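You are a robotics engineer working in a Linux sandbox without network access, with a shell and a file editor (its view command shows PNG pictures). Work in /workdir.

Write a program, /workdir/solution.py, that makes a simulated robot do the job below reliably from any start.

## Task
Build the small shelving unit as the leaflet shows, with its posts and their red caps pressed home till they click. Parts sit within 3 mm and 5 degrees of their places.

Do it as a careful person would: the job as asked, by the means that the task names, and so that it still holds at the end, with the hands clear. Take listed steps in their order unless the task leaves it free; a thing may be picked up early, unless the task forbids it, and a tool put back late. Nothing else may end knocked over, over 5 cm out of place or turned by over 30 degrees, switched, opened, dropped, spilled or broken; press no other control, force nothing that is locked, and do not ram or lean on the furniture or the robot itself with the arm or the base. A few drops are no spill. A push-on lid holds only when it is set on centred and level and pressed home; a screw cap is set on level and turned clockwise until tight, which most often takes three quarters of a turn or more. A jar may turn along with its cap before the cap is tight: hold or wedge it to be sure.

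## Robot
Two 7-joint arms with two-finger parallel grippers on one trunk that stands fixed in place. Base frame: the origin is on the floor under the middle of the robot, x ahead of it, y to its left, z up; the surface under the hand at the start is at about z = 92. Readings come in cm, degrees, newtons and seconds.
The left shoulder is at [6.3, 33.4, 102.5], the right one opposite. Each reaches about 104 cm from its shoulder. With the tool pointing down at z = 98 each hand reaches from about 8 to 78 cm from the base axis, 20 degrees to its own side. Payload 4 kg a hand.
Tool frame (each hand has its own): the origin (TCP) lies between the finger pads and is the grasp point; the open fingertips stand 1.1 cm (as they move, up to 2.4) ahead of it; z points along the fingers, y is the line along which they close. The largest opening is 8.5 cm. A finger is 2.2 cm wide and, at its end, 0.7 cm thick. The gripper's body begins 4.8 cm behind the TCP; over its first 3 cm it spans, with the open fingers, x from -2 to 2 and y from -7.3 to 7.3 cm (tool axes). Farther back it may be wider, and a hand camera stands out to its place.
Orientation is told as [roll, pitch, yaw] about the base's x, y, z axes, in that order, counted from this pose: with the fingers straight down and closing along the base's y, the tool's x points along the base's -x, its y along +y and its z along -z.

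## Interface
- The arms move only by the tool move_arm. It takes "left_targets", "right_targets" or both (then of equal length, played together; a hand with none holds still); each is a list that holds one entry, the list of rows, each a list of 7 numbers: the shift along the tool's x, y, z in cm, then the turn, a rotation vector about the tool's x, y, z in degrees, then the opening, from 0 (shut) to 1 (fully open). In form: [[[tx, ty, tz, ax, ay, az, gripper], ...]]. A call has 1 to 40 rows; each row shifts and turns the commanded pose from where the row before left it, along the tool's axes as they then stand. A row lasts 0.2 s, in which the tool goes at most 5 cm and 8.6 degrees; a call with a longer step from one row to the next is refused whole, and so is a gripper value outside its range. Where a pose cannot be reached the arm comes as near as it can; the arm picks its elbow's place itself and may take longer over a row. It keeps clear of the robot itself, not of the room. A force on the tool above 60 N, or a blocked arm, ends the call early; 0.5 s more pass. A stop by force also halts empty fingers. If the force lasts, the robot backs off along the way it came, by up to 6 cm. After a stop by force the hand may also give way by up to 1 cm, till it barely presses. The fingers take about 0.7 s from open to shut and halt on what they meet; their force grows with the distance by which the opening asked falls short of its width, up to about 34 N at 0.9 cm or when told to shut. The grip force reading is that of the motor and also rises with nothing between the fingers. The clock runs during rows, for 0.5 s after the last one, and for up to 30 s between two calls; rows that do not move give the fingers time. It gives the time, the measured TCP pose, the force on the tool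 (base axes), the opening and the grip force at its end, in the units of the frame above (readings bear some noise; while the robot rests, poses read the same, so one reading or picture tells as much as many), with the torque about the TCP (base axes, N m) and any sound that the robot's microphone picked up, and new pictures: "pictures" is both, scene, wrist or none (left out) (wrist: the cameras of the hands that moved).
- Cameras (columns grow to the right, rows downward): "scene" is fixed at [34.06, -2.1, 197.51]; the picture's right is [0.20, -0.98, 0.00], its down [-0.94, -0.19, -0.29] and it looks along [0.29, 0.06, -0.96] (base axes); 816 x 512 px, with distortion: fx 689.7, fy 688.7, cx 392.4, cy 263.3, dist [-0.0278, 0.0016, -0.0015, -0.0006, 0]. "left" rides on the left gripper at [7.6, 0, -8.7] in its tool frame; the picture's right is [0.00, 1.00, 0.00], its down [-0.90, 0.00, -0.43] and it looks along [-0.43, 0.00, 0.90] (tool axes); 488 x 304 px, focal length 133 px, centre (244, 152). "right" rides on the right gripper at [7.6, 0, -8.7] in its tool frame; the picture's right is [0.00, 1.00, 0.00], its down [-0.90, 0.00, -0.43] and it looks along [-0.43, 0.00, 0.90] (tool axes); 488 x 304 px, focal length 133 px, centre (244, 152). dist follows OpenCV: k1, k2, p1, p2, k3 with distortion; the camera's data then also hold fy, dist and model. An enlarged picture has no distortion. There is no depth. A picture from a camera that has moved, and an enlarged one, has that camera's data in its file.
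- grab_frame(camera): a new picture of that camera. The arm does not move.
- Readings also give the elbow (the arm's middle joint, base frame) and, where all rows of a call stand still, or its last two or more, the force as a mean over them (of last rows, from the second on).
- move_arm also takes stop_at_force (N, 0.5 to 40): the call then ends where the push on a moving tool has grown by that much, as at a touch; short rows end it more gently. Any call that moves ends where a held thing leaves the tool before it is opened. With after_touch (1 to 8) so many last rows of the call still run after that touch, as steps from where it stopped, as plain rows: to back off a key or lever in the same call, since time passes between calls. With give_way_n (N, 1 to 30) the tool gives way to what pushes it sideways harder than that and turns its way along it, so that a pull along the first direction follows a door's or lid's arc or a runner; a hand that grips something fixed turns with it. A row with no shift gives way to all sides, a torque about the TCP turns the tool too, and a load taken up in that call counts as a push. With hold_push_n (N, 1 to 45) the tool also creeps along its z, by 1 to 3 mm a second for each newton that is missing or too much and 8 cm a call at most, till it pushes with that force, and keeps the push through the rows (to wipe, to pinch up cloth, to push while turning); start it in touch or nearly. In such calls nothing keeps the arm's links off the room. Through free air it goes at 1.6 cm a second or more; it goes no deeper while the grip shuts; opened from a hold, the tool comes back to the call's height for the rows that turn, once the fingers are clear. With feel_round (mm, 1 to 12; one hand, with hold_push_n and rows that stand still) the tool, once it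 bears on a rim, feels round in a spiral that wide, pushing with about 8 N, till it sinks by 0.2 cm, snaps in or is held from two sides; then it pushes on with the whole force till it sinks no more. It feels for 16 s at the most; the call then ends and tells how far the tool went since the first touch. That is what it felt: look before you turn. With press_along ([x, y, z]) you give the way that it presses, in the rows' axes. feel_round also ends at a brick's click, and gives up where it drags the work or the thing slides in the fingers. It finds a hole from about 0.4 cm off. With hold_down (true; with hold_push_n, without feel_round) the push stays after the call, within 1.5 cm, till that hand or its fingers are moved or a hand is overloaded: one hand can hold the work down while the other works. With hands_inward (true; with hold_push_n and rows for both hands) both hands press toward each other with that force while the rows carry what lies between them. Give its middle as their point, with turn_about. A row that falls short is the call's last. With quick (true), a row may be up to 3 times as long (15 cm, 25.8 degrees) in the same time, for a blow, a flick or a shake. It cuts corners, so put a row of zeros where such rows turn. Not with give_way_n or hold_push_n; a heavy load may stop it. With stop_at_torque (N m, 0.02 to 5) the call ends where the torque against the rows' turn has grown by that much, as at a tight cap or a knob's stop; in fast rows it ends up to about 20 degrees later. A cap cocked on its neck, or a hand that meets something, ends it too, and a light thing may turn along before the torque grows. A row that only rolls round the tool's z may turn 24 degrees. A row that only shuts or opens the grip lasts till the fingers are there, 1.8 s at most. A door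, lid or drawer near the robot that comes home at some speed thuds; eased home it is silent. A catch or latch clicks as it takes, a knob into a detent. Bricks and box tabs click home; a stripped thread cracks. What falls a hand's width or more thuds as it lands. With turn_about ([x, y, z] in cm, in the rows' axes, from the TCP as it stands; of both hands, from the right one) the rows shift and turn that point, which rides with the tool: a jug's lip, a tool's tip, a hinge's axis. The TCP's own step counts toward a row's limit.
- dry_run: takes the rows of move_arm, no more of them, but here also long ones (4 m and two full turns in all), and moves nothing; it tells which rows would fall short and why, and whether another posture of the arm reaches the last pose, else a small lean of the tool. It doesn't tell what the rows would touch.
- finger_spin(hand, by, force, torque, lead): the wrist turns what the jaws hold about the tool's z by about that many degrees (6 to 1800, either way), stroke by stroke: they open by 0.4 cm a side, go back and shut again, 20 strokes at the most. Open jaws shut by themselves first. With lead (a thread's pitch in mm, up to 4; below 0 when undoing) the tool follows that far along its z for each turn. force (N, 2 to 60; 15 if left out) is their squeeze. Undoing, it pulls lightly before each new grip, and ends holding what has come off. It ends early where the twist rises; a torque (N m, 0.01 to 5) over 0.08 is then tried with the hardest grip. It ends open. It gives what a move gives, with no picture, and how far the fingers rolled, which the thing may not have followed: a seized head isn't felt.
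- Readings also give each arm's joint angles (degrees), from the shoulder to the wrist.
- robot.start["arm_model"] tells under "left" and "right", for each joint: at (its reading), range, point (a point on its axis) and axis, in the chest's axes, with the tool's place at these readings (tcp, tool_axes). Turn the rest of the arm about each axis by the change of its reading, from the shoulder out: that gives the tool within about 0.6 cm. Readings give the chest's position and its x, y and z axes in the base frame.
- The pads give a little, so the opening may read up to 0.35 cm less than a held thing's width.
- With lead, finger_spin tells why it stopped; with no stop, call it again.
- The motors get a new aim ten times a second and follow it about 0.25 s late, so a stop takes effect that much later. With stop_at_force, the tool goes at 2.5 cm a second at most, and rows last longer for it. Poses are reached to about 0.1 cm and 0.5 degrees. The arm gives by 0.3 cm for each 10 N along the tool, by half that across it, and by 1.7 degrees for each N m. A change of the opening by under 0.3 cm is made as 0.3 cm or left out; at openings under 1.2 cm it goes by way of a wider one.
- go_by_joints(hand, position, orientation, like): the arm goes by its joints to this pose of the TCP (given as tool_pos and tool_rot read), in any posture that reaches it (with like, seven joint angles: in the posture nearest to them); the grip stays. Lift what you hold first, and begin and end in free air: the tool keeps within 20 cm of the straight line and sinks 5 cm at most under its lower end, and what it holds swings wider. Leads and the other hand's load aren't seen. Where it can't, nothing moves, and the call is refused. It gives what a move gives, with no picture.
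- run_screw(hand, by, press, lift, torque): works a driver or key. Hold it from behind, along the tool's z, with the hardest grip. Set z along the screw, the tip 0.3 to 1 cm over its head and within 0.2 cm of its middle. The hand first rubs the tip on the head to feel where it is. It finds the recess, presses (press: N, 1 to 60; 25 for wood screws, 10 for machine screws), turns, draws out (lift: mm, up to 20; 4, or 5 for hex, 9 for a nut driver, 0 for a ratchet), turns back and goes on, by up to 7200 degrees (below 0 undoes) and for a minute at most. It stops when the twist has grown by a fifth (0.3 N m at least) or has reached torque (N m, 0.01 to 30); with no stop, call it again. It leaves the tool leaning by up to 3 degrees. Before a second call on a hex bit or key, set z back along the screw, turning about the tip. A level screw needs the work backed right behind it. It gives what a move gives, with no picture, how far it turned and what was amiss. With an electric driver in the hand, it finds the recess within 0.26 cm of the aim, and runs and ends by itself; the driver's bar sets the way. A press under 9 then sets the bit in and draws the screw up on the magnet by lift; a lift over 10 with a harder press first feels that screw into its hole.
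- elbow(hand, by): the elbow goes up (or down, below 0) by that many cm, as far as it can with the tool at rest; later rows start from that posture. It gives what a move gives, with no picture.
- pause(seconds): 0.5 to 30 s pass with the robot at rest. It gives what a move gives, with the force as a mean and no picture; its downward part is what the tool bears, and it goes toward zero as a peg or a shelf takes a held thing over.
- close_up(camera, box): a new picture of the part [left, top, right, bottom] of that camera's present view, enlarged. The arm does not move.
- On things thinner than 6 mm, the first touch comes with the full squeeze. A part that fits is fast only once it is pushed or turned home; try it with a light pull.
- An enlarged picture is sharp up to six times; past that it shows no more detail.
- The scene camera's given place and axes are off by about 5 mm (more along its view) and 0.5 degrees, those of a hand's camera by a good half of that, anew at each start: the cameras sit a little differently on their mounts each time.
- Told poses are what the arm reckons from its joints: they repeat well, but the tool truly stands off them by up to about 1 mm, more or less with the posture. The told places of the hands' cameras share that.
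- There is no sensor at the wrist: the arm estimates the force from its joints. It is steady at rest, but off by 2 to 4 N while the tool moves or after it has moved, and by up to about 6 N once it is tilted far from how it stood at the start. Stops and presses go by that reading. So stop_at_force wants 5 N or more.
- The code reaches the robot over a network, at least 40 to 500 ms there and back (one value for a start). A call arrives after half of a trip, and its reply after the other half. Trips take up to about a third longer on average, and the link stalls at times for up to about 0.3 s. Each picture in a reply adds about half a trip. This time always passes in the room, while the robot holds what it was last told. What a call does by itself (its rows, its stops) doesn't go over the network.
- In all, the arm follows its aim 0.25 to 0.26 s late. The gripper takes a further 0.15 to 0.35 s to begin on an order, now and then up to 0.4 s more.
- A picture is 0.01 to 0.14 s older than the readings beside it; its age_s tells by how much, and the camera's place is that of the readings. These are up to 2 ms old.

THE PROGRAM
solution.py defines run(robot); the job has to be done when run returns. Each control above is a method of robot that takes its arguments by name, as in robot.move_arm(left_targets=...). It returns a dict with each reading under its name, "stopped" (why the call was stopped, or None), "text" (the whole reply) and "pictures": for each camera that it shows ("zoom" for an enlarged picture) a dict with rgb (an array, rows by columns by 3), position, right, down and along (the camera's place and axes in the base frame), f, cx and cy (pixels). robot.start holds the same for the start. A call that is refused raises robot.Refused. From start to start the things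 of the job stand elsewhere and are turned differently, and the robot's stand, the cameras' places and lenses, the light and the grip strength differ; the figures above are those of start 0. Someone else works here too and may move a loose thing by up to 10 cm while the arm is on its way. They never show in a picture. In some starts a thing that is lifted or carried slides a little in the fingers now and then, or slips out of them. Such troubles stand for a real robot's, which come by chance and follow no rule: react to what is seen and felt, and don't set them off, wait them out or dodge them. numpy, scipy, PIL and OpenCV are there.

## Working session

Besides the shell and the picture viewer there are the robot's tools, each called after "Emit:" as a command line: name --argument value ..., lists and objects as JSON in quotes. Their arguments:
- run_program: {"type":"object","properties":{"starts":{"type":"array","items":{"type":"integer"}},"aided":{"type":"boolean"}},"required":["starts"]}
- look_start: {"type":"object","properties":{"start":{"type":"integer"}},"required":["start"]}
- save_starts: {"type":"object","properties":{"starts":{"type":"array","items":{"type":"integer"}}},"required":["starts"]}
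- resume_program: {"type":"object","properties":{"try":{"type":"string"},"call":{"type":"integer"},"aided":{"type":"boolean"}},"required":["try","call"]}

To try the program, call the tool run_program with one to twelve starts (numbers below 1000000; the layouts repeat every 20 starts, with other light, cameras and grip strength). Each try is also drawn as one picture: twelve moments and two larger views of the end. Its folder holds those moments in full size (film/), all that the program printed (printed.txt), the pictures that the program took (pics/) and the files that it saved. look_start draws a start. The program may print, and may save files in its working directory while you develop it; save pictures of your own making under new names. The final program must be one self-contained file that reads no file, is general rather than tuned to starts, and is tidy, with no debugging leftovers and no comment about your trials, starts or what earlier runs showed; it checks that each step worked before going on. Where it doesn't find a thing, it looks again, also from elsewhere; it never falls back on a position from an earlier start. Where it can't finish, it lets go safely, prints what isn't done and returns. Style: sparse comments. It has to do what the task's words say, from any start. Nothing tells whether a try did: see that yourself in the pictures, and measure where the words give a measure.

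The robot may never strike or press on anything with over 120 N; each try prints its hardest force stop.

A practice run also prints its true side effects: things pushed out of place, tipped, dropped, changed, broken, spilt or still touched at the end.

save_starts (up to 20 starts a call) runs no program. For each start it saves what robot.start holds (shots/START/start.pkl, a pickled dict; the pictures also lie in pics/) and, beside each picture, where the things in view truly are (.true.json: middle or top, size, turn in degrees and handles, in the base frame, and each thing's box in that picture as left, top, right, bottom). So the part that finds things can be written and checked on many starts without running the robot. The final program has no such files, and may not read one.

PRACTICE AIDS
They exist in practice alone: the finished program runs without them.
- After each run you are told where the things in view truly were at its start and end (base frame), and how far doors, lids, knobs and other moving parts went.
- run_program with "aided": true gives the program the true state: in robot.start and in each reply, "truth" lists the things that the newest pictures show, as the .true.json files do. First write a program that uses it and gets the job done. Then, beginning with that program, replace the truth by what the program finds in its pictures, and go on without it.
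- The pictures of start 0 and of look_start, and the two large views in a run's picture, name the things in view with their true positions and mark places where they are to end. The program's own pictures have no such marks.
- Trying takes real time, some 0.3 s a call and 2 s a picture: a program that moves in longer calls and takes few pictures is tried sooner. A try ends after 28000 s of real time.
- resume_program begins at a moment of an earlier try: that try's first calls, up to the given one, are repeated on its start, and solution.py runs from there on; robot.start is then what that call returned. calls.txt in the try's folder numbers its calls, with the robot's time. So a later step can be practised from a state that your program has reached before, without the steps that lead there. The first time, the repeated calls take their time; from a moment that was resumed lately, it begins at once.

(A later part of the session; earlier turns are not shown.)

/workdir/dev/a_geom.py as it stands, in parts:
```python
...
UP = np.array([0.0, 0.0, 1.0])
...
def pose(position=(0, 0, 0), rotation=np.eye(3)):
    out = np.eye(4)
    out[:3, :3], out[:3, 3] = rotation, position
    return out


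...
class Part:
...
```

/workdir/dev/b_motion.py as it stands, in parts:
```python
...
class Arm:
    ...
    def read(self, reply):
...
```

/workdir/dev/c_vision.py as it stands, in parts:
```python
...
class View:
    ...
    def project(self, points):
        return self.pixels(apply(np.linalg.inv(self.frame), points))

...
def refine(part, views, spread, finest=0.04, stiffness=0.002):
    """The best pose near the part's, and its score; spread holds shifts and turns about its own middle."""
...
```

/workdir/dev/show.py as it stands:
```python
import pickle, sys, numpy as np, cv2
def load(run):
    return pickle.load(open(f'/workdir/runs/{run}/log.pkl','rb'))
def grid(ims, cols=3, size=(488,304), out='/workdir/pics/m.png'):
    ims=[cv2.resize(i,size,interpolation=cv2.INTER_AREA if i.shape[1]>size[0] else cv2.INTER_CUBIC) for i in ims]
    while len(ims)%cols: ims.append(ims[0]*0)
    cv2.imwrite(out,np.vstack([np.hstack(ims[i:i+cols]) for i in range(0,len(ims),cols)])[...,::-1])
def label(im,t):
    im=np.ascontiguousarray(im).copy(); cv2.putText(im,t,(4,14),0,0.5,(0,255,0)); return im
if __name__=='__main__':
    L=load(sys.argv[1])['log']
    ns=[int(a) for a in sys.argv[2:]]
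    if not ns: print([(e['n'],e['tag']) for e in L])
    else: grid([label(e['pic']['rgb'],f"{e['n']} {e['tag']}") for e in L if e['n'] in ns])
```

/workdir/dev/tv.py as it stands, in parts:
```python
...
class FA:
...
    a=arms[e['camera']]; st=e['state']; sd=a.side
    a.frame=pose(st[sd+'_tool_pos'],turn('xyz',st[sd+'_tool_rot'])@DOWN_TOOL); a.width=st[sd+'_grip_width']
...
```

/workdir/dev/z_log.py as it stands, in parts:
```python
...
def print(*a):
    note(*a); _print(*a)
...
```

```bash
cd /workdir/dev && cat x_survey.py; echo ------; cat z_log.py; echo ------; cat x_stat2.py; echo -----; cat fake.py; echo -----; cat tv.py
```

```text
def run(robot):
    arms = [Arm(robot, s) for s in ("left", "right")]
    floor = [Solid(pose([80, 0, 103]), (70, 300, 10.5))]
    def goto(arm, x, y, z, h, t):
        F = pose([x, y * arm.outward, z], hand_rotation(h * arm.outward, t))
        other = arms[arm.side == "left"]
        arm.travel(arm.plans([[F]], other.solids()), other.solids() + floor)
    for arm in arms: goto(arm, 36, 46, 126, 0, 15)
    for arm in arms:
        for k, st in enumerate(((48, 32, 122, 0, 25), (48, 8, 122, 0, 25), (64, 30, 122, -70, 25), (36, 20, 120, 0, 20))):
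            goto(arm, *st); robot.tag = 'survey'
            robot.close_up(camera=arm.side, box=[122, 26, 366, 178])
        goto(arm, 36, 46, 126, 0, 15)
------


import pickle as _pickle, time as _time
_out = open('moves.txt', 'w'); _print = print
def note(*a):
    _print(*a, file=_out, flush=True)
def print(*a):
    note(*a); _print(*a)
class _Logger:
    def __init__(self, robot):
        self._r = robot; self.start = robot.start; self.Refused = robot.Refused; self.log = []; self.n = 0; self.tag=''; self.last=robot.start
    def __getattr__(self, name):
        f = getattr(self._r, name)
        def call(**kw):
            self.n += 1
            try:
                o = f(**kw)
            except self._r.Refused as e:
                note('  #%d REFUSED' % self.n, name, str(e)[:200]); raise
            if 'time' in o: self.last = {k: v for k, v in o.items() if k not in ('pictures', 'text')}
            if name in ('move_arm', 'go_by_joints', 'pause'):
                s = kw.get('hand') or ('left' if 'left_targets' in kw else 'right')
                extra = [l[:60].replace('stopped in row','STOP').replace(' hand): the','') for l in o['text'].split('\n') if not l.startswith(('left_', 'right_', 'chest', 'time', 'left joints', 'right joints'))]
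                opts = {k: v for k, v in kw.items() if k in ('stop_at_force', 'hold_push_n', 'give_way_n', 'feel_round')}
                note('  #%d %.0fs %s %s' % (self.n, o['time'], name[:2], s[0]), o[s + '_tool_pos'], o[s + '_tool_rot'], 'F', o[s + '_contact_force'], 'w', o[s + '_grip_width'], o[s + '_gripper_force'],
                      'q', np.round(o[s + '_joint angles']).astype(int).tolist(), ('dq %.0f' % np.abs(np.array(kw['like']) - o[s + '_joint angles']).max()) if 'like' in kw else '', opts or '', extra or '')
            for cam, p in (o.get('pictures') or {}).items():
                self.log.append(dict(n=self.n, tag=self.tag, camera=kw.get('camera', cam), pic=p, state=self.last, truth=o.get('truth')))
            return o
        return call
_run = run
def run(robot):
    r = _Logger(robot); t = _time.process_time()
    try:
        _run(r)
    finally:
        print('cpu', round(_time.process_time() - t), 'pictures', len(r.log), 'calls', r.n)
        _pickle.dump(dict(start=robot.start, log=r.log), open('log.pkl', 'wb'))
------

BOARD = 93.2
TILT = {"post": 60, "short spacer": 60, "long spacer": 55, "cap": 40}
NAMES = {"post": "steel post", "cap": "post cap", "shelf": "basket shelf", "short spacer": "short spacer", "long spacer": "long spacer"}
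def grasp(kind):
    if kind == "shelf":
        return pose([1.3, -5, 3.05], hand_rotation(0, 15))
    R = hand_rotation(0, TILT[kind])
    if kind == "cap":
        point, pad = [0, 0, 0.75], np.array([-0.75, 0, 2.0])
    else:
        point, pad = [0, 0, {"post": 9.5, "short spacer": 3.3, "long spacer": 5.0}[kind]], np.array([0, 0, 0.6])
    return pose(point - R @ pad, R)

def run(robot):
    arms = {s: Arm(robot, s) for s in ("left", "right")}
    base = Part("base", pose([62, 8.0, BOARD], turn("z", 90)))
    ys = (-11, -17.2, -23.4, -29.6)
    parts = [Part(k, pose([x, y, BOARD])) for k, x in (("post", 73.5), ("holder", 73.5), ("long spacer", 66.5), ("short spacer", 59.5), ("cap", 53)) for y in ys]
    parts += [Part("shelf", pose([63, y, BOARD])) for y in (28.1, 43.1)] + [base]
    loose = list(parts)
    fixed = [Solid(pose([60, 0, BOARD - 10]), (300, 300, 10)), Solid(pose([77, 7.8, 93.5], turn("y", 31)), (1.5, 43, 32))]
    def solids(arm, skip=(), floor=True):
        other = arms["left" if arm.side == "right" else "right"]
        return fixed[0 if floor else 1:] + other.solids() + [s for p in parts if p not in skip for s in p.solids()]
    def snap(arm, tag, point=None, span=120):
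        robot.tag = tag
        if point is None:
            return robot.grab_frame(camera=arm.side)
        d = apply(np.linalg.inv(arm.frame), point) - [7.6, 0, -8.7]
        z = d @ [-0.43, 0, 0.9]
        u, v = 244 + 133 * d[1] / z, 152 + 133 * (d @ [-0.9, 0, -0.43]) / z
        u = np.clip(u, span * 0.8, 488 - span * 0.8); v = np.clip(v, span / 2, 304 - span / 2)
        return robot.close_up(camera=arm.side, box=[int(u - span * 0.8), int(v - span / 2), int(u + span * 0.8), int(v + span / 2)])
    def truth(o, kind, near):
        if o["truth"] == "fake": return dict(centre=near, tilt=0, yaw=0)
        T = [t for t in o["truth"] if t["name"] == NAMES[kind]]
        return min(T, key=lambda t: np.linalg.norm(t["centre"] - near)) if T else None
    def station(arm, part_frames, hold, top, low, width, skip):
        paths, costs = [], []
        for f in part_frames:
            g = f @ hold
            path = [shifted(g, UP * h) for h in np.linspace(top, low, 6)]
            pts = np.vstack(hand_pieces(width))
            room = clearance(np.array([apply(p, pts) for p in path]), solids(arm, skip, False)).min()
            if room > 0.3:
                paths.append(path); costs.append(max(0, 3 - room) ** 2 * 1.0)
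        return arm.plans(paths, solids(arm, skip), costs) if paths else []
    def goto(arm, F):
        arm.travel(arm.plans([[F]], solids(arm)), solids(arm))
    def park(arm):
        goto(arm, pose([42, 40 * (1 if arm.side == "left" else -1), 126], hand_rotation(0, 15)))
    def view(arm, tag, point, heading, tilt, dist, span):
        Rm = hand_rotation(heading, tilt)
        sight = Rm @ unit(np.array([-0.2, 0, 1.0]))
        goto(arm, pose(np.array(point) - sight * dist - Rm @ [7.6, 0, -8.7], Rm)); snap(arm, tag, np.array(point), span)
    R, L = arms["right"], arms["left"]
    park(L); park(R)
    sockets = apply(base.frame, CORNERS)
    order = sorted(sockets, key=lambda s: (-round(s[0]), -s[1]))
    for stage, (kind, level) in enumerate((("post", 0.8), ("short spacer", 3.0), ("shelf", 7.5), ("long spacer", 9.7), ("shelf", 16.2), ("cap", 18.6))):
        for k, socket in enumerate(order if kind != "shelf" else [base.foot]):
            arm = L if (k == 0 and kind not in ("post", "cap")) else R
            if arm is L: park(R)
            part = [p for p in loose if p.kind == kind][0]
            hold = grasp(kind); dia = 2 * ROUND[kind][0] if kind in ROUND else 0.5
            for attempt in range(4):
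                skip = [p for p in parts if np.linalg.norm(p.foot[:2] - part.foot[:2]) < 0.5]
                plans = station(arm, [part.frame @ pose(rotation=turn("z", a)) for a in (range(-60, 61, 10) if kind != "shelf" else [0])], hold, 23, 0, dia + 2.0, skip)
                plan = arm.travel(plans, solids(arm)); arm.grip(dia + 2.0)
                moved = False
                for h, tag in ((0, 'at'),):
                    arm.line(shifted(plan.path[-1], UP * 5), 3); arm.line(plan.path[-1], 1.5)
                    t = truth(snap(arm, kind + ' ' + tag, None if kind == "shelf" else part.middle, 150), kind, part.middle)
                    if t is not None and np.linalg.norm(t["centre"] - part.middle) > 0.25 and t['centre'][2] < 104:
                        print('EVENT moved', kind, k, part.middle, t['centre'], t['tilt'], t['yaw'])
                        if t is None or t['tilt'] > 5: return
                        part.frame = pose([*t["centre"][:2], BOARD], turn("z", t["yaw"] if kind == "shelf" else 0)); moved = True; arm.line(plan.path[0]); break
                if moved: continue
                arm.grip(0); skip = [part]
                arm.load = Part(kind, np.linalg.inv(hold))
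                arm.line(plan.path[0])
                if not arm.stopped:
                    skip = [p for p in parts if np.linalg.norm(p.foot[:2] - socket[:2]) < 0.1 or p is part or (kind == "cap" and p.kind == "shelf")]
                    if kind == "shelf": frames = [pose(socket + UP * level, turn("z", -90))]; skip = [part]
                    else: frames = [pose(socket + UP * level, turn("z", a)) for a in range(-110, 111, 10)]
                    plans = station(arm, frames, hold, 23 - level, 0, dia + 1.0, skip)
                    try: plan = arm.travel(plans, solids(arm, [part]))
                    except Trouble as e: print('EVENT trouble', e, arm.width)
                    entry = (3.0 if kind == "post" else 19.8) - level
                    if arm.width > dia - 0.3: arm.line(shifted(plan.path[-1], UP * (entry + 1.5)))
                if arm.width < dia - 0.3:
                    arm.load = None; where = arm.frame[:3, 3].round(1); arm.grip(dia + 2); arm.line(shifted(arm.aim, UP * (122 - where[2])))
                    print('EVENT lost', kind, k, 'tool at', where)
                    park(L); park(R); robot.tag = 'lost'; o = robot.grab_frame(camera='scene')
                    print([(t['centre'], t['tilt'], t['yaw']) for t in o['truth'] if t['name'] == NAMES[kind]])
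                    view(R, 'lost', [63, 0, 96], 10, 25, 30, 250); park(R); view(L, 'lost', [63, 15, 96], -10, 20, 30, 250); park(L)
                    return
                break
            mid = apply(arm.frame, arm.load.middle)
            t = truth(snap(arm, kind + ' near', None if kind == "shelf" else mid + (UP * 3.5 if kind == "post" else 0), 190 if kind == "post" else 90), kind, mid)
            if t and np.linalg.norm(t['centre'] - mid) > 4: t = None
            d = np.array(t["centre"]) - mid if t else np.zeros(3)
            if t and (np.linalg.norm(d) > 0.25 or t['tilt'] > 1): print('EVENT slid', kind, k, d.round(2), t and t['tilt'], t and t['yaw'])
            arm.line(shifted(plan.path[-1], UP * -0.6 - d * [1, 1, 0]), 0.5, stop_at_force=10)
            note('down', kind, k, round(arm.frame[2, 3] - plan.path[-1][2, 3] + d[2], 2))
            if kind in ("post", "cap"):
                c = arm.clicks
                for f in (12, 18, 24, 32):
                    arm.play([[0.0] * 6 + [arm.opening]] * 5, hold_push_n=f, press_along=(arm.aim[:3, :3].T @ -UP).tolist())
                    if arm.clicks > c: break
                note('press', kind, k, f, arm.clicks - c, round(arm.frame[2, 3] - plan.path[-1][2, 3] + d[2], 2))
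            arm.grip(dia + 1.0 if kind != "shelf" else 2.5); arm.load = None; arm.aim = arm.frame; part.frame = plan.path[-1] @ np.linalg.inv(hold); loose.remove(part)
            arm.line(plan.path[0])
            if arm is L: park(L)
    park(R)
    robot.grab_frame(camera='scene')
-----
import pickle, sys, numpy as np
sys.path.insert(0,'/workdir')
import solution as S
from scipy.spatial.transform import Rotation
class Fake:
    class Refused(Exception): pass
    def __init__(s):
        s.start=pickle.load(open('/workdir/shots/6/start.pkl','rb')); s.st={k:v for k,v in s.start.items() if k!='pictures'}; s.st['text']=''
        s.ch={n:S.Chain(s.start,n) for n in('left','right')}
    def set(s,n,F,q):
        s.st[n+'_tool_pos']=np.round(F[:3,3],2).tolist(); s.st[n+'_tool_rot']=np.round(Rotation.from_matrix(F[:3,:3]@S.DOWN_TOOL).as_euler('xyz',degrees=True),2).tolist(); s.st[n+'_joint angles']=q.tolist()
    def move_arm(s,**kw):
        n='left' if 'left_targets' in kw else 'right'
        F=S.pose(s.st[n+'_tool_pos'],S.turn('xyz',s.st[n+'_tool_rot'])@S.DOWN_TOOL); q=np.array([s.st[n+'_joint angles']])
        for r in kw[n+'_targets'][0]:
            F=S.nudged(F,np.r_[r[:3],np.radians(r[3:6])]); q,_=s.ch[n].solve(q,F,3)
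        s.st[n+'_grip_width']=(r[6]*8.5 or 1.9); s.set(n,F,q[0]); return dict(s.st)
    def go_by_joints(s,hand,position,orientation,like):
        s.set(hand,S.pose(position,S.turn('xyz',orientation)@S.DOWN_TOOL),np.array(like)); return dict(s.st)
    def grab_frame(s,**k): return {'truth':'fake'}
    close_up=grab_frame
S.run(Fake())
-----
"""offline helpers: exec the modules and wrap logged pictures"""
import sys, pickle, time
sys.path.insert(0,'/workdir/dev')
for f in ('a_geom','b_motion','c_vision'): exec(compile(open(f'/workdir/dev/{f}.py').read(),f,'exec'))
from show import load, grid, label
np.set_printoptions(precision=2,suppress=True,linewidth=200)
class FA:
    def __init__(s,side): s.side=side; s.mount=np.zeros(6)
def mkview(e,arms,masked=True,dist=None):
    a=arms[e['camera']]; st=e['state']; sd=a.side
    a.frame=pose(st[sd+'_tool_pos'],turn('xyz',st[sd+'_tool_rot'])@DOWN_TOOL); a.width=st[sd+'_grip_width']
    v=View(e['pic'],a,dist or {'survey':35,'calib':22,'lost':35,'top':30,'hover':15,'at':12,'near':12}.get(e['tag'].split()[-1],20),masked); v.tool=a.frame; v.e=e; return v
def draw(v,parts,scale=1,gamma=0.7,mask=True):
    im=(255*(v.rgb/255)**gamma).astype(np.uint8)
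    if mask: im[v.hidden>0]=im[v.hidden>0]*0.7+np.array([60,0,60])
    im=cv2.resize(im,None,fx=scale,fy=scale,interpolation=cv2.INTER_CUBIC)
    for p in parts:
        eye=apply(np.linalg.inv(p.frame),v.frame[:3,3])[None]
        for f,l in outline(p.kind,eye):
            for s in l[0]:
                q=(v.project(apply(p.frame,s))+0.5)*scale-0.5
                if np.abs(q).max()<5000: cv2.polylines(im,[(q*16).astype(np.int32)],False,(0,255,0) if f!='dark' else (255,0,255),1,cv2.LINE_AA,4)
    return im
```

Emit:
run_program --starts '[2,3,5,9,13,17]'

```text
start 2: the program ran to its end; ended at 56 s after 20 calls; force stops 0; side effects: none; picture: runs/012_start2/film.png
truly, at the start (base frame, cm): short spacer middle [59.5, -11.0, 95.4], turned -90.0 degrees; short spacer middle [59.5, -17.2, 95.4], turned -90.0 degrees; short spacer middle [59.5, -23.4, 95.4], turned -90.0 degrees; short spacer middle [59.5, -29.6, 95.4], turned -90.0 degrees; basket shelf middle [63.0, 28.1, 94.3], turned 0.0 degrees; long spacer middle [66.5, -11.0, 96.4], turned -90.0 degrees; long spacer middle [66.5, -17.2, 96.4], turned -90.0 degrees; long spacer middle [66.5, -23.4, 96.4], turned -90.0 degrees; long spacer middle [66.5, -29.6, 96.4], turned -90.0 degrees; basket shelf middle [63.0, 43.1, 94.3], turned 0.0 degrees; steel post middle [73.5, -11.0, 102.7], turned -90.0 degrees; steel post middle [73.5, -17.2, 102.7], turned -90.0 degrees; steel post middle [73.5, -23.4, 102.7], turned -90.0 degrees; steel post middle [73.5, -29.6, 102.7], turned -90.0 degrees; post cap middle [53.0, -11.0, 94.1], turned -90.0 degrees; post cap middle [53.0, -17.2, 94.1], turned -90.0 degrees
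truly, at the end (base frame, cm): short spacer middle [59.5, -11.0, 95.4], turned -90.0 degrees; short spacer middle [59.5, -17.2, 95.4], turned -90.0 degrees; short spacer middle [59.5, -23.4, 95.4], turned -90.0 degrees; short spacer middle [59.5, -29.6, 95.4], turned -90.0 degrees; basket shelf middle [63.0, 28.1, 94.3], turned 0.0 degrees; long spacer middle [66.5, -11.0, 96.4], turned -90.0 degrees; long spacer middle [66.5, -17.2, 96.4], turned -90.0 degrees; long spacer middle [66.5, -23.4, 96.4], turned -90.0 degrees; long spacer middle [66.5, -29.6, 96.4], turned -90.0 degrees; basket shelf middle [63.0, 43.1, 94.3], turned 0.0 degrees; steel post middle [73.5, -11.0, 102.7], turned -90.0 degrees; steel post middle [73.5, -17.2, 102.7], turned -90.0 degrees; steel post middle [73.5, -23.4, 102.7], turned -90.0 degrees; steel post middle [73.5, -29.6, 102.7], turned -90.0 degrees; post cap middle [53.0, -11.0, 94.1], turned -90.0 degrees; post cap middle [53.0, -17.2, 94.1], turned -90.0 degrees
cpu 1 pictures 8 calls 20

start 3: the program ran to its end; ended at 55 s after 20 calls; force stops 0; side effects: none; picture: runs/012_start3/film.png
truly, at the start (base frame, cm): short spacer middle [59.5, -11.0, 95.4], turned -90.0 degrees; short spacer middle [59.5, -17.2, 95.4], turned -90.0 degrees; short spacer middle [59.5, -23.4, 95.4], turned -90.0 degrees; short spacer middle [59.5, -29.6, 95.4], turned -90.0 degrees; basket shelf middle [63.0, 28.1, 94.3], turned 0.0 degrees; long spacer middle [66.5, -11.0, 96.4], turned -90.0 degrees; long spacer middle [66.5, -17.2, 96.4], turned -90.0 degrees; long spacer middle [66.5, -23.4, 96.4], turned -90.0 degrees; long spacer middle [66.5, -29.6, 96.4], turned -90.0 degrees; basket shelf middle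 [63.0, 43.1, 94.3], turned 0.0 degrees; steel post middle [73.5, -11.0, 102.7], turned -90.0 degrees; steel post middle [73.5, -17.2, 102.7], turned -90.0 degrees; steel post middle [73.5, -23.4, 102.7], turned -90.0 degrees; steel post middle [73.5, -29.6, 102.7], turned -90.0 degrees; post cap middle [53.0, -11.0, 94.1], turned -90.0 degrees; post cap middle [53.0, -17.2, 94.1], turned -90.0 degrees
truly, at the end (base frame, cm): short spacer middle [59.5, -11.0, 95.4], turned -90.0 degrees; short spacer middle [59.5, -17.2, 95.4], turned -90.0 degrees; short spacer middle [59.5, -23.4, 95.4], turned -90.0 degrees; short spacer middle [59.5, -29.6, 95.4], turned -90.0 degrees; basket shelf middle [63.0, 28.1, 94.3], turned 0.0 degrees; long spacer middle [66.5, -11.0, 96.4], turned -90.0 degrees; long spacer middle [66.5, -17.2, 96.4], turned -90.0 degrees; long spacer middle [66.5, -23.4, 96.4], turned -90.0 degrees; long spacer middle [66.5, -29.6, 96.4], turned -90.0 degrees; basket shelf middle [63.0, 43.1, 94.3], turned 0.0 degrees; steel post middle [73.5, -11.0, 102.7], turned -90.0 degrees; steel post middle [73.5, -17.2, 102.7], turned -90.0 degrees; steel post middle [73.5, -23.4, 102.7], turned -90.0 degrees; steel post middle [73.5, -29.6, 102.7], turned -90.0 degrees; post cap middle [53.0, -11.0, 94.1], turned -90.0 degrees; post cap middle [53.0, -17.2, 94.1], turned -90.0 degrees
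cpu 1 pictures 8 calls 20

start 5: the program ran to its end; ended at 65 s after 20 calls; force stops 0; side effects: none; picture: runs/012_start5/film.png
truly, at the start (base frame, cm): short spacer middle [59.5, -11.0, 95.4], turned -90.0 degrees; short spacer middle [59.5, -17.2, 95.4], turned -90.0 degrees; short spacer middle [59.5, -23.4, 95.4], turned -90.0 degrees; short spacer middle [59.5, -29.6, 95.4], turned -90.0 degrees; basket shelf middle [63.0, 28.1, 94.3], turned 0.0 degrees; long spacer middle [66.5, -11.0, 96.4], turned -90.0 degrees; long spacer middle [66.5, -17.2, 96.4], turned -90.0 degrees; long spacer middle [66.5, -23.4, 96.4], turned -90.0 degrees; long spacer middle [66.5, -29.6, 96.4], turned -90.0 degrees; basket shelf middle [63.0, 43.1, 94.3], turned 0.0 degrees; steel post middle [73.5, -11.0, 102.7], turned -90.0 degrees; steel post middle [73.5, -17.2, 102.7], turned -90.0 degrees; steel post middle [73.5, -23.4, 102.7], turned -90.0 degrees; steel post middle [73.5, -29.6, 102.7], turned -90.0 degrees; post cap middle [53.0, -11.0, 94.1], turned -90.0 degrees; post cap middle [53.0, -17.2, 94.1], turned -90.0 degrees
truly, at the end (base frame, cm): short spacer middle [59.5, -11.0, 95.4], turned -90.0 degrees; short spacer middle [59.5, -17.2, 95.4], turned -90.0 degrees; short spacer middle [59.5, -23.4, 95.4], turned -90.0 degrees; short spacer middle [59.5, -29.6, 95.4], turned -90.0 degrees; basket shelf middle [63.0, 28.1, 94.3], turned 0.0 degrees; long spacer middle [66.5, -11.0, 96.4], turned -90.0 degrees; long spacer middle [66.5, -17.2, 96.4], turned -90.0 degrees; long spacer middle [66.5, -23.4, 96.4], turned -90.0 degrees; long spacer middle [66.5, -29.6, 96.4], turned -90.0 degrees; basket shelf middle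 [63.0, 43.1, 94.3], turned 0.0 degrees; steel post middle [73.5, -11.0, 102.7], turned -90.0 degrees; steel post middle [73.5, -17.2, 102.7], turned -90.0 degrees; steel post middle [73.5, -23.4, 102.7], turned -90.0 degrees; steel post middle [73.5, -29.6, 102.7], turned -90.0 degrees; post cap middle [53.0, -11.0, 94.1], turned -90.0 degrees; post cap middle [53.0, -17.2, 94.1], turned -90.0 degrees
cpu 1 pictures 8 calls 20

start 9: the program ran to its end; ended at 54 s after 20 calls; force stops 0; side effects: none; picture: runs/012_start9/film.png
truly, at the start (base frame, cm): short spacer middle [59.5, -11.0, 95.4], turned -90.0 degrees; short spacer middle [59.5, -17.2, 95.4], turned -90.0 degrees; short spacer middle [59.5, -23.4, 95.4], turned -90.0 degrees; short spacer middle [59.5, -29.6, 95.4], turned -90.0 degrees; basket shelf middle [63.0, 28.1, 94.3], turned 0.0 degrees; long spacer middle [66.5, -11.0, 96.4], turned -90.0 degrees; long spacer middle [66.5, -17.2, 96.4], turned -90.0 degrees; long spacer middle [66.5, -23.4, 96.4], turned -90.0 degrees; long spacer middle [66.5, -29.6, 96.4], turned -90.0 degrees; basket shelf middle [63.0, 43.1, 94.3], turned 0.0 degrees; steel post middle [73.5, -11.0, 102.7], turned -90.0 degrees; steel post middle [73.5, -17.2, 102.7], turned -90.0 degrees; steel post middle [73.5, -23.4, 102.7], turned -90.0 degrees; steel post middle [73.5, -29.6, 102.7], turned -90.0 degrees; post cap middle [53.0, -11.0, 94.1], turned -90.0 degrees; post cap middle [53.0, -17.2, 94.1], turned -90.0 degrees
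truly, at the end (base frame, cm): short spacer middle [59.5, -11.0, 95.4], turned -90.0 degrees; short spacer middle [59.5, -17.2, 95.4], turned -90.0 degrees; short spacer middle [59.5, -23.4, 95.4], turned -90.0 degrees; short spacer middle [59.5, -29.6, 95.4], turned -90.0 degrees; basket shelf middle [63.0, 28.1, 94.3], turned 0.0 degrees; long spacer middle [66.5, -11.0, 96.4], turned -90.0 degrees; long spacer middle [66.5, -17.2, 96.4], turned -90.0 degrees; long spacer middle [66.5, -23.4, 96.4], turned -90.0 degrees; long spacer middle [66.5, -29.6, 96.4], turned -90.0 degrees; basket shelf middle [63.0, 43.1, 94.3], turned 0.0 degrees; steel post middle [73.5, -11.0, 102.7], turned -90.0 degrees; steel post middle [73.5, -17.2, 102.7], turned -90.0 degrees; steel post middle [73.5, -23.4, 102.7], turned -90.0 degrees; steel post middle [73.5, -29.6, 102.7], turned -90.0 degrees; post cap middle [53.0, -11.0, 94.1], turned -90.0 degrees; post cap middle [53.0, -17.2, 94.1], turned -90.0 degrees
cpu 1 pictures 8 calls 20

start 13: the program ran to its end; ended at 57 s after 20 calls; force stops 0; side effects: none; picture: runs/012_start13/film.png
truly, at the start (base frame, cm): short spacer middle [59.5, -11.0, 95.4], turned -90.0 degrees; short spacer middle [59.5, -17.2, 95.4], turned -90.0 degrees; short spacer middle [59.5, -23.4, 95.4], turned -90.0 degrees; short spacer middle [59.5, -29.6, 95.4], turned -90.0 degrees; basket shelf middle [63.0, 28.1, 94.3], turned 0.0 degrees; long spacer middle [66.5, -11.0, 96.4], turned -90.0 degrees; long spacer middle [66.5, -17.2, 96.4], turned -90.0 degrees; long spacer middle [66.5, -23.4, 96.4], turned -90.0 degrees; long spacer middle [66.5, -29.6, 96.4], turned -90.0 degrees; basket shelf middle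 [63.0, 43.1, 94.3], turned 0.0 degrees; steel post middle [73.5, -11.0, 102.7], turned -90.0 degrees; steel post middle [73.5, -17.2, 102.7], turned -90.0 degrees; steel post middle [73.5, -23.4, 102.7], turned -90.0 degrees; steel post middle [73.5, -29.6, 102.7], turned -90.0 degrees; post cap middle [53.0, -11.0, 94.1], turned -90.0 degrees; post cap middle [53.0, -17.2, 94.1], turned -90.0 degrees
truly, at the end (base frame, cm): short spacer middle [59.5, -11.0, 95.4], turned -90.0 degrees; short spacer middle [59.5, -17.2, 95.4], turned -90.0 degrees; short spacer middle [59.5, -23.4, 95.4], turned -90.0 degrees; short spacer middle [59.5, -29.6, 95.4], turned -90.0 degrees; basket shelf middle [63.0, 28.1, 94.3], turned 0.0 degrees; long spacer middle [66.5, -11.0, 96.4], turned -90.0 degrees; long spacer middle [66.5, -17.2, 96.4], turned -90.0 degrees; long spacer middle [66.5, -23.4, 96.4], turned -90.0 degrees; long spacer middle [66.5, -29.6, 96.4], turned -90.0 degrees; basket shelf middle [63.0, 43.1, 94.3], turned 0.0 degrees; steel post middle [73.5, -11.0, 102.7], turned -90.0 degrees; steel post middle [73.5, -17.2, 102.7], turned -90.0 degrees; steel post middle [73.5, -23.4, 102.7], turned -90.0 degrees; steel post middle [73.5, -29.6, 102.7], turned -90.0 degrees; post cap middle [53.0, -11.0, 94.1], turned -90.0 degrees; post cap middle [53.0, -17.2, 94.1], turned -90.0 degrees
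cpu 1 pictures 8 calls 20

start 17: the program ran to its end; ended at 55 s after 20 calls; force stops 0; side effects: none; picture: runs/012_start17/film.png
truly, at the start (base frame, cm): short spacer middle [59.5, -11.0, 95.4], turned -90.0 degrees; short spacer middle [59.5, -17.2, 95.4], turned -90.0 degrees; short spacer middle [59.5, -23.4, 95.4], turned -90.0 degrees; short spacer middle [59.5, -29.6, 95.4], turned -90.0 degrees; basket shelf middle [63.0, 28.1, 94.3], turned 0.0 degrees; long spacer middle [66.5, -11.0, 96.4], turned -90.0 degrees; long spacer middle [66.5, -17.2, 96.4], turned -90.0 degrees; long spacer middle [66.5, -23.4, 96.4], turned -90.0 degrees; long spacer middle [66.5, -29.6, 96.4], turned -90.0 degrees; basket shelf middle [63.0, 43.1, 94.3], turned 0.0 degrees; steel post middle [73.5, -11.0, 102.7], turned -90.0 degrees; steel post middle [73.5, -17.2, 102.7], turned -90.0 degrees; steel post middle [73.5, -23.4, 102.7], turned -90.0 degrees; steel post middle [73.5, -29.6, 102.7], turned -90.0 degrees; post cap middle [53.0, -11.0, 94.1], turned -90.0 degrees; post cap middle [53.0, -17.2, 94.1], turned -90.0 degrees
truly, at the end (base frame, cm): short spacer middle [59.5, -11.0, 95.4], turned -90.0 degrees; short spacer middle [59.5, -17.2, 95.4], turned -90.0 degrees; short spacer middle [59.5, -23.4, 95.4], turned -90.0 degrees; short spacer middle [59.5, -29.6, 95.4], turned -90.0 degrees; basket shelf middle [63.0, 28.1, 94.3], turned 0.0 degrees; long spacer middle [66.5, -11.0, 96.4], turned -90.0 degrees; long spacer middle [66.5, -17.2, 96.4], turned -90.0 degrees; long spacer middle [66.5, -23.4, 96.4], turned -90.0 degrees; long spacer middle [66.5, -29.6, 96.4], turned -90.0 degrees; basket shelf middle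 [63.0, 43.1, 94.3], turned 0.0 degrees; steel post middle [73.5, -11.0, 102.7], turned -90.0 degrees; steel post middle [73.5, -17.2, 102.7], turned -90.0 degrees; steel post middle [73.5, -23.4, 102.7], turned -90.0 degrees; steel post middle [73.5, -29.6, 102.7], turned -90.0 degrees; post cap middle [53.0, -11.0, 94.1], turned -90.0 degrees; post cap middle [53.0, -17.2, 94.1], turned -90.0 degrees
cpu 1 pictures 8 calls 20
```

```bash
cd /workdir && ls runs | tail -30; cat dev/show.py; tail -5 runs/011_start10/calls.txt; cat runs/011_start10/printed.txt | head
```

```text
002_start6
003_start6
004_start6
005_start8
006_start6
007_start6
008_start6
009_start6
010_start1
010_start12
010_start7
011_start0
011_start10
011_start11
011_start2
011_start3
011_start4
011_start5
011_start9
012_start13
012_start17
012_start2
012_start3
012_start5
012_start9
import pickle, sys, numpy as np, cv2
def load(run):
    return pickle.load(open(f'/workdir/runs/{run}/log.pkl','rb'))
def grid(ims, cols=3, size=(488,304), out='/workdir/pics/m.png'):
    ims=[cv2.resize(i,size,interpolation=cv2.INTER_AREA if i.shape[1]>size[0] else cv2.INTER_CUBIC) for i in ims]
    while len(ims)%cols: ims.append(ims[0]*0)
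    cv2.imwrite(out,np.vstack([np.hstack(ims[i:i+cols]) for i in range(0,len(ims),cols)])[...,::-1])
def label(im,t):
    im=np.ascontiguousarray(im).copy(); cv2.putText(im,t,(4,14),0,0.5,(0,255,0)); return im
if __name__=='__main__':
    L=load(sys.argv[1])['log']
    ns=[int(a) for a in sys.argv[2:]]
    if not ns: print([(e['n'],e['tag']) for e in L])
    else: grid([label(e['pic']['rgb'],f"{e['n']} {e['tag']}") for e in L if e['n'] in ns])
53 101.5 s close_up
54 104.7 s go_by_joints
55 106.9 s go_by_joints
56 107.0 s close_up
57 109.2 s go_by_joints
EVENT slid post 0 [ 0.06 -0.06 -1.14] 2 -71.0
EVENT lost post 2 tool at [ 56.5  17.  126. ]
[([67.0, 17.0, 103.5], 0, -70.0), ([67.0, -1.0, 103.5], 0, -82.0), ([62.7, 7.5, 94.6], 90, 46.0), ([73.5, -29.6, 102.7], 0, -90.0)]
cpu 4 pictures 8 calls 57
```

```bash
cd /workdir && python - <<'E'
import sys; sys.path.insert(0,'dev')
from show import *
L=load('012_start2')['log']
grid([label(e['pic']['rgb'],f"{e['n']} {e['camera']}") for e in L],cols=3,size=(610,380))
print(L[0]['pic']['rgb'].shape, L[0]['pic']['f'])
E
cat /tmp/t5.py
```

```text
(304, 488, 3) 266.5
exec(open('/workdir/dev/tv.py').read())
def lattice(step,z,turns=(np.eye(3),)):
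    pts=box_points((36,-45,z),(84,55,z),step)
    F=np.tile(np.eye(4),(len(turns),len(pts),1,1)); F[...,:3,3]=pts; F[...,:3,:3]=np.array(turns)[:,None]
    return F.reshape(-1,4,4)
yaws=lambda a:[turn('z',x) for x in a]
for run in ('010_start7',):
    L=load(run)['log']; arms={s:FA(s) for s in('left','right')}
    V=[mkview(e,arms) for e in L if e['tag']=='survey' or e['n'] in(7,22)]
    P=[]
    for kind,F,blur,spread,n in (('base',lattice(2,93,yaws(range(0,180,10))),1.0,(1.2,1.2,0.8,0,0,5),3),('shelf',lattice(2,93,yaws(range(0,180,10))),0.8,(1.2,1.2,0.3,0,0,5),4),
        ('leaflet',lattice(2.5,93,yaws(range(-60,61,10))),1.5,(1.5,1.5,0,0,0,5),2),
        ('post',lattice(0.7,93.2),0.3,(0.4,0.4,0,0,0,0),6),('short spacer',lattice(1,93.2),0.5,(0.5,0.5,0,0,0,0),5),('long spacer',lattice(1,93.2),0.5,(0.5,0.5,0,0,0,0),5),('cap',lattice(1,93.2),0.5,(0.5,0.5,0,0,0,0),5)):
        t=time.time(); r=search(kind,V,F,blur,spread,n)
        print(kind,len(F),'%.1fs'%(time.time()-t),[(p.foot.round(1).tolist(),round(np.degrees(np.arctan2(p.frame[1,0],p.frame[0,0]))),round(s,2)) for p,s in r])
        P+=[p for p,s in r[:{'base':1,'shelf':2,'leaflet':1}.get(kind,4)]]
    grid([draw(v,P,2) for v in V[:4]],2,(800,500))
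```

View /workdir/pics/m.png

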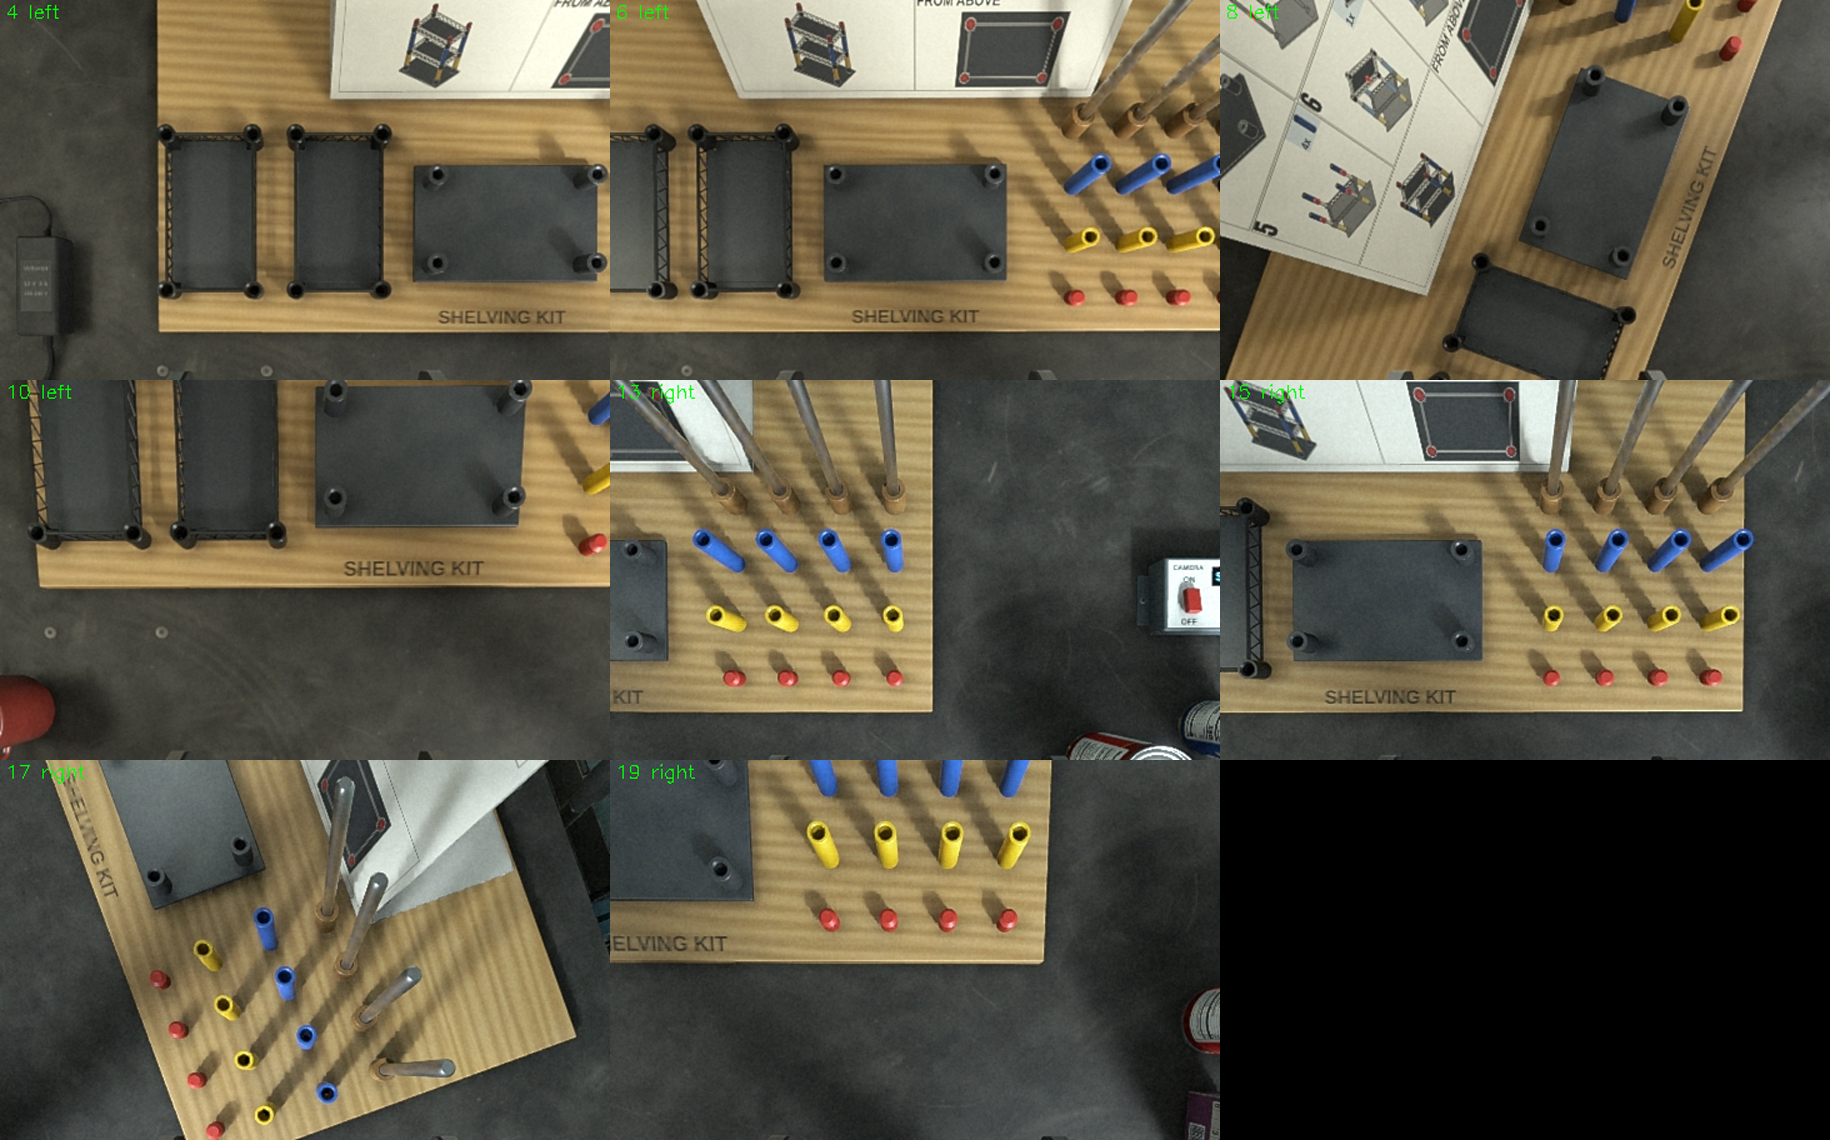

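```bash
cd /workdir && cat > /tmp/t6.py <<'E'
exec(open('/workdir/dev/tv.py').read())
ims=[]
for run in ('012_start2','012_start3','012_start5','012_start9','012_start13','012_start17'):
    L=load(run)['log']; arms={s:FA(s) for s in('left','right')}
    V=[mkview(e,arms,dist=35) for e in L]
    ims+= [V[5].rgb.astype(np.uint8), V[6].rgb.astype(np.uint8)]
    for v in (V[5],V[6]):
        P=[refine(Part('post',pose([73.5,y,93.2])),[v],(0.3,0.3,0,0,0,0),0.08)[0] for y in (-11,-17.2,-23.4,-29.6)]
        pts=np.array([p.foot+UP*z+np.array([0,dy,0]) for p in P for z in np.arange(4,15,1.) for dy in(-.3,0,.3)])
        px=v.project(pts).astype(int); ok=(px>0).all(1)&(px<[488,304]).all(1); c=v.rgb[px[ok,1],px[ok,0]]
        def at(p): q=v.project(np.array([p])).astype(int)[0]; return v.rgb[q[1]-3:q[1]+4,q[0]-3:q[0]+4].reshape(-1,3).mean(0)
        w,b=at([56,-14,93.2]),at([62,2,94])
        print(run,'post g',np.percentile(c[:,1],[10,50,90]),'b/r',np.percentile(c[:,2]/c[:,0],[10,50,90]),'wood',w[1].round(),(w[2]/w[0]).round(2),'base',b[1].round(),(b[2]/b[0]).round(2))
L=load('011_start10')['log']; ims+=[e['pic']['rgb'] for e in L if e['tag']=='lost' and e['camera']!='scene']
print([(e['n'],e['tag'],e['camera']) for e in L])
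grid(ims,4,(488,304))
E
python /tmp/t6.py
```

```text
012_start2 post g [ 80.  93. 104.] b/r [0.56 0.72 0.84] wood 155.0 0.6 base 72.0 1.16
012_start2 post g [ 92. 108. 120.] b/r [0.65 0.75 0.84] wood 129.0 0.59 base 93.0 1.06
012_start3 post g [73.1 88.  99. ] b/r [0.52 0.66 0.83] wood 139.0 0.54 base 63.0 1.06
012_start3 post g [ 92.  102.  114.9] b/r [0.61 0.69 0.78] wood 114.0 0.53 base 89.0 0.99
012_start5 post g [ 92.1 106.  118.9] b/r [0.56 0.71 0.84] wood 168.0 0.55 base 78.0 1.06
012_start5 post g [ 98. 111. 122.] b/r [0.6  0.68 0.77] wood 131.0 0.54 base 102.0 0.97
012_start9 post g [ 77.3  94.  104.9] b/r [0.47 0.58 0.73] wood 150.0 0.49 base 70.0 0.95
012_start9 post g [ 87.1  96.5 110. ] b/r [0.55 0.62 0.71] wood 116.0 0.49 base 98.0 0.87
012_start13 post g [ 87.  104.  117.9] b/r [0.47 0.59 0.71] wood 168.0 0.5 base 78.0 0.96
012_start13 post g [102. 114. 126.] b/r [0.54 0.6  0.68] wood 136.0 0.5 base 115.0 0.89
012_start17 post g [66.2 82.  93.9] b/r [0.49 0.62 0.78] wood 139.0 0.54 base 62.0 1.04
012_start17 post g [ 81.   94.5 105. ] b/r [0.6  0.66 0.74] wood 104.0 0.52 base 70.0 0.98
[(9, 'post at', 'right'), (14, 'post near', 'right'), (25, 'post at', 'right'), (30, 'post near', 'right'), (40, 'post at', 'right'), (51, 'lost', 'scene'), (53, 'lost', 'right'), (56, 'lost', 'left')]
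```

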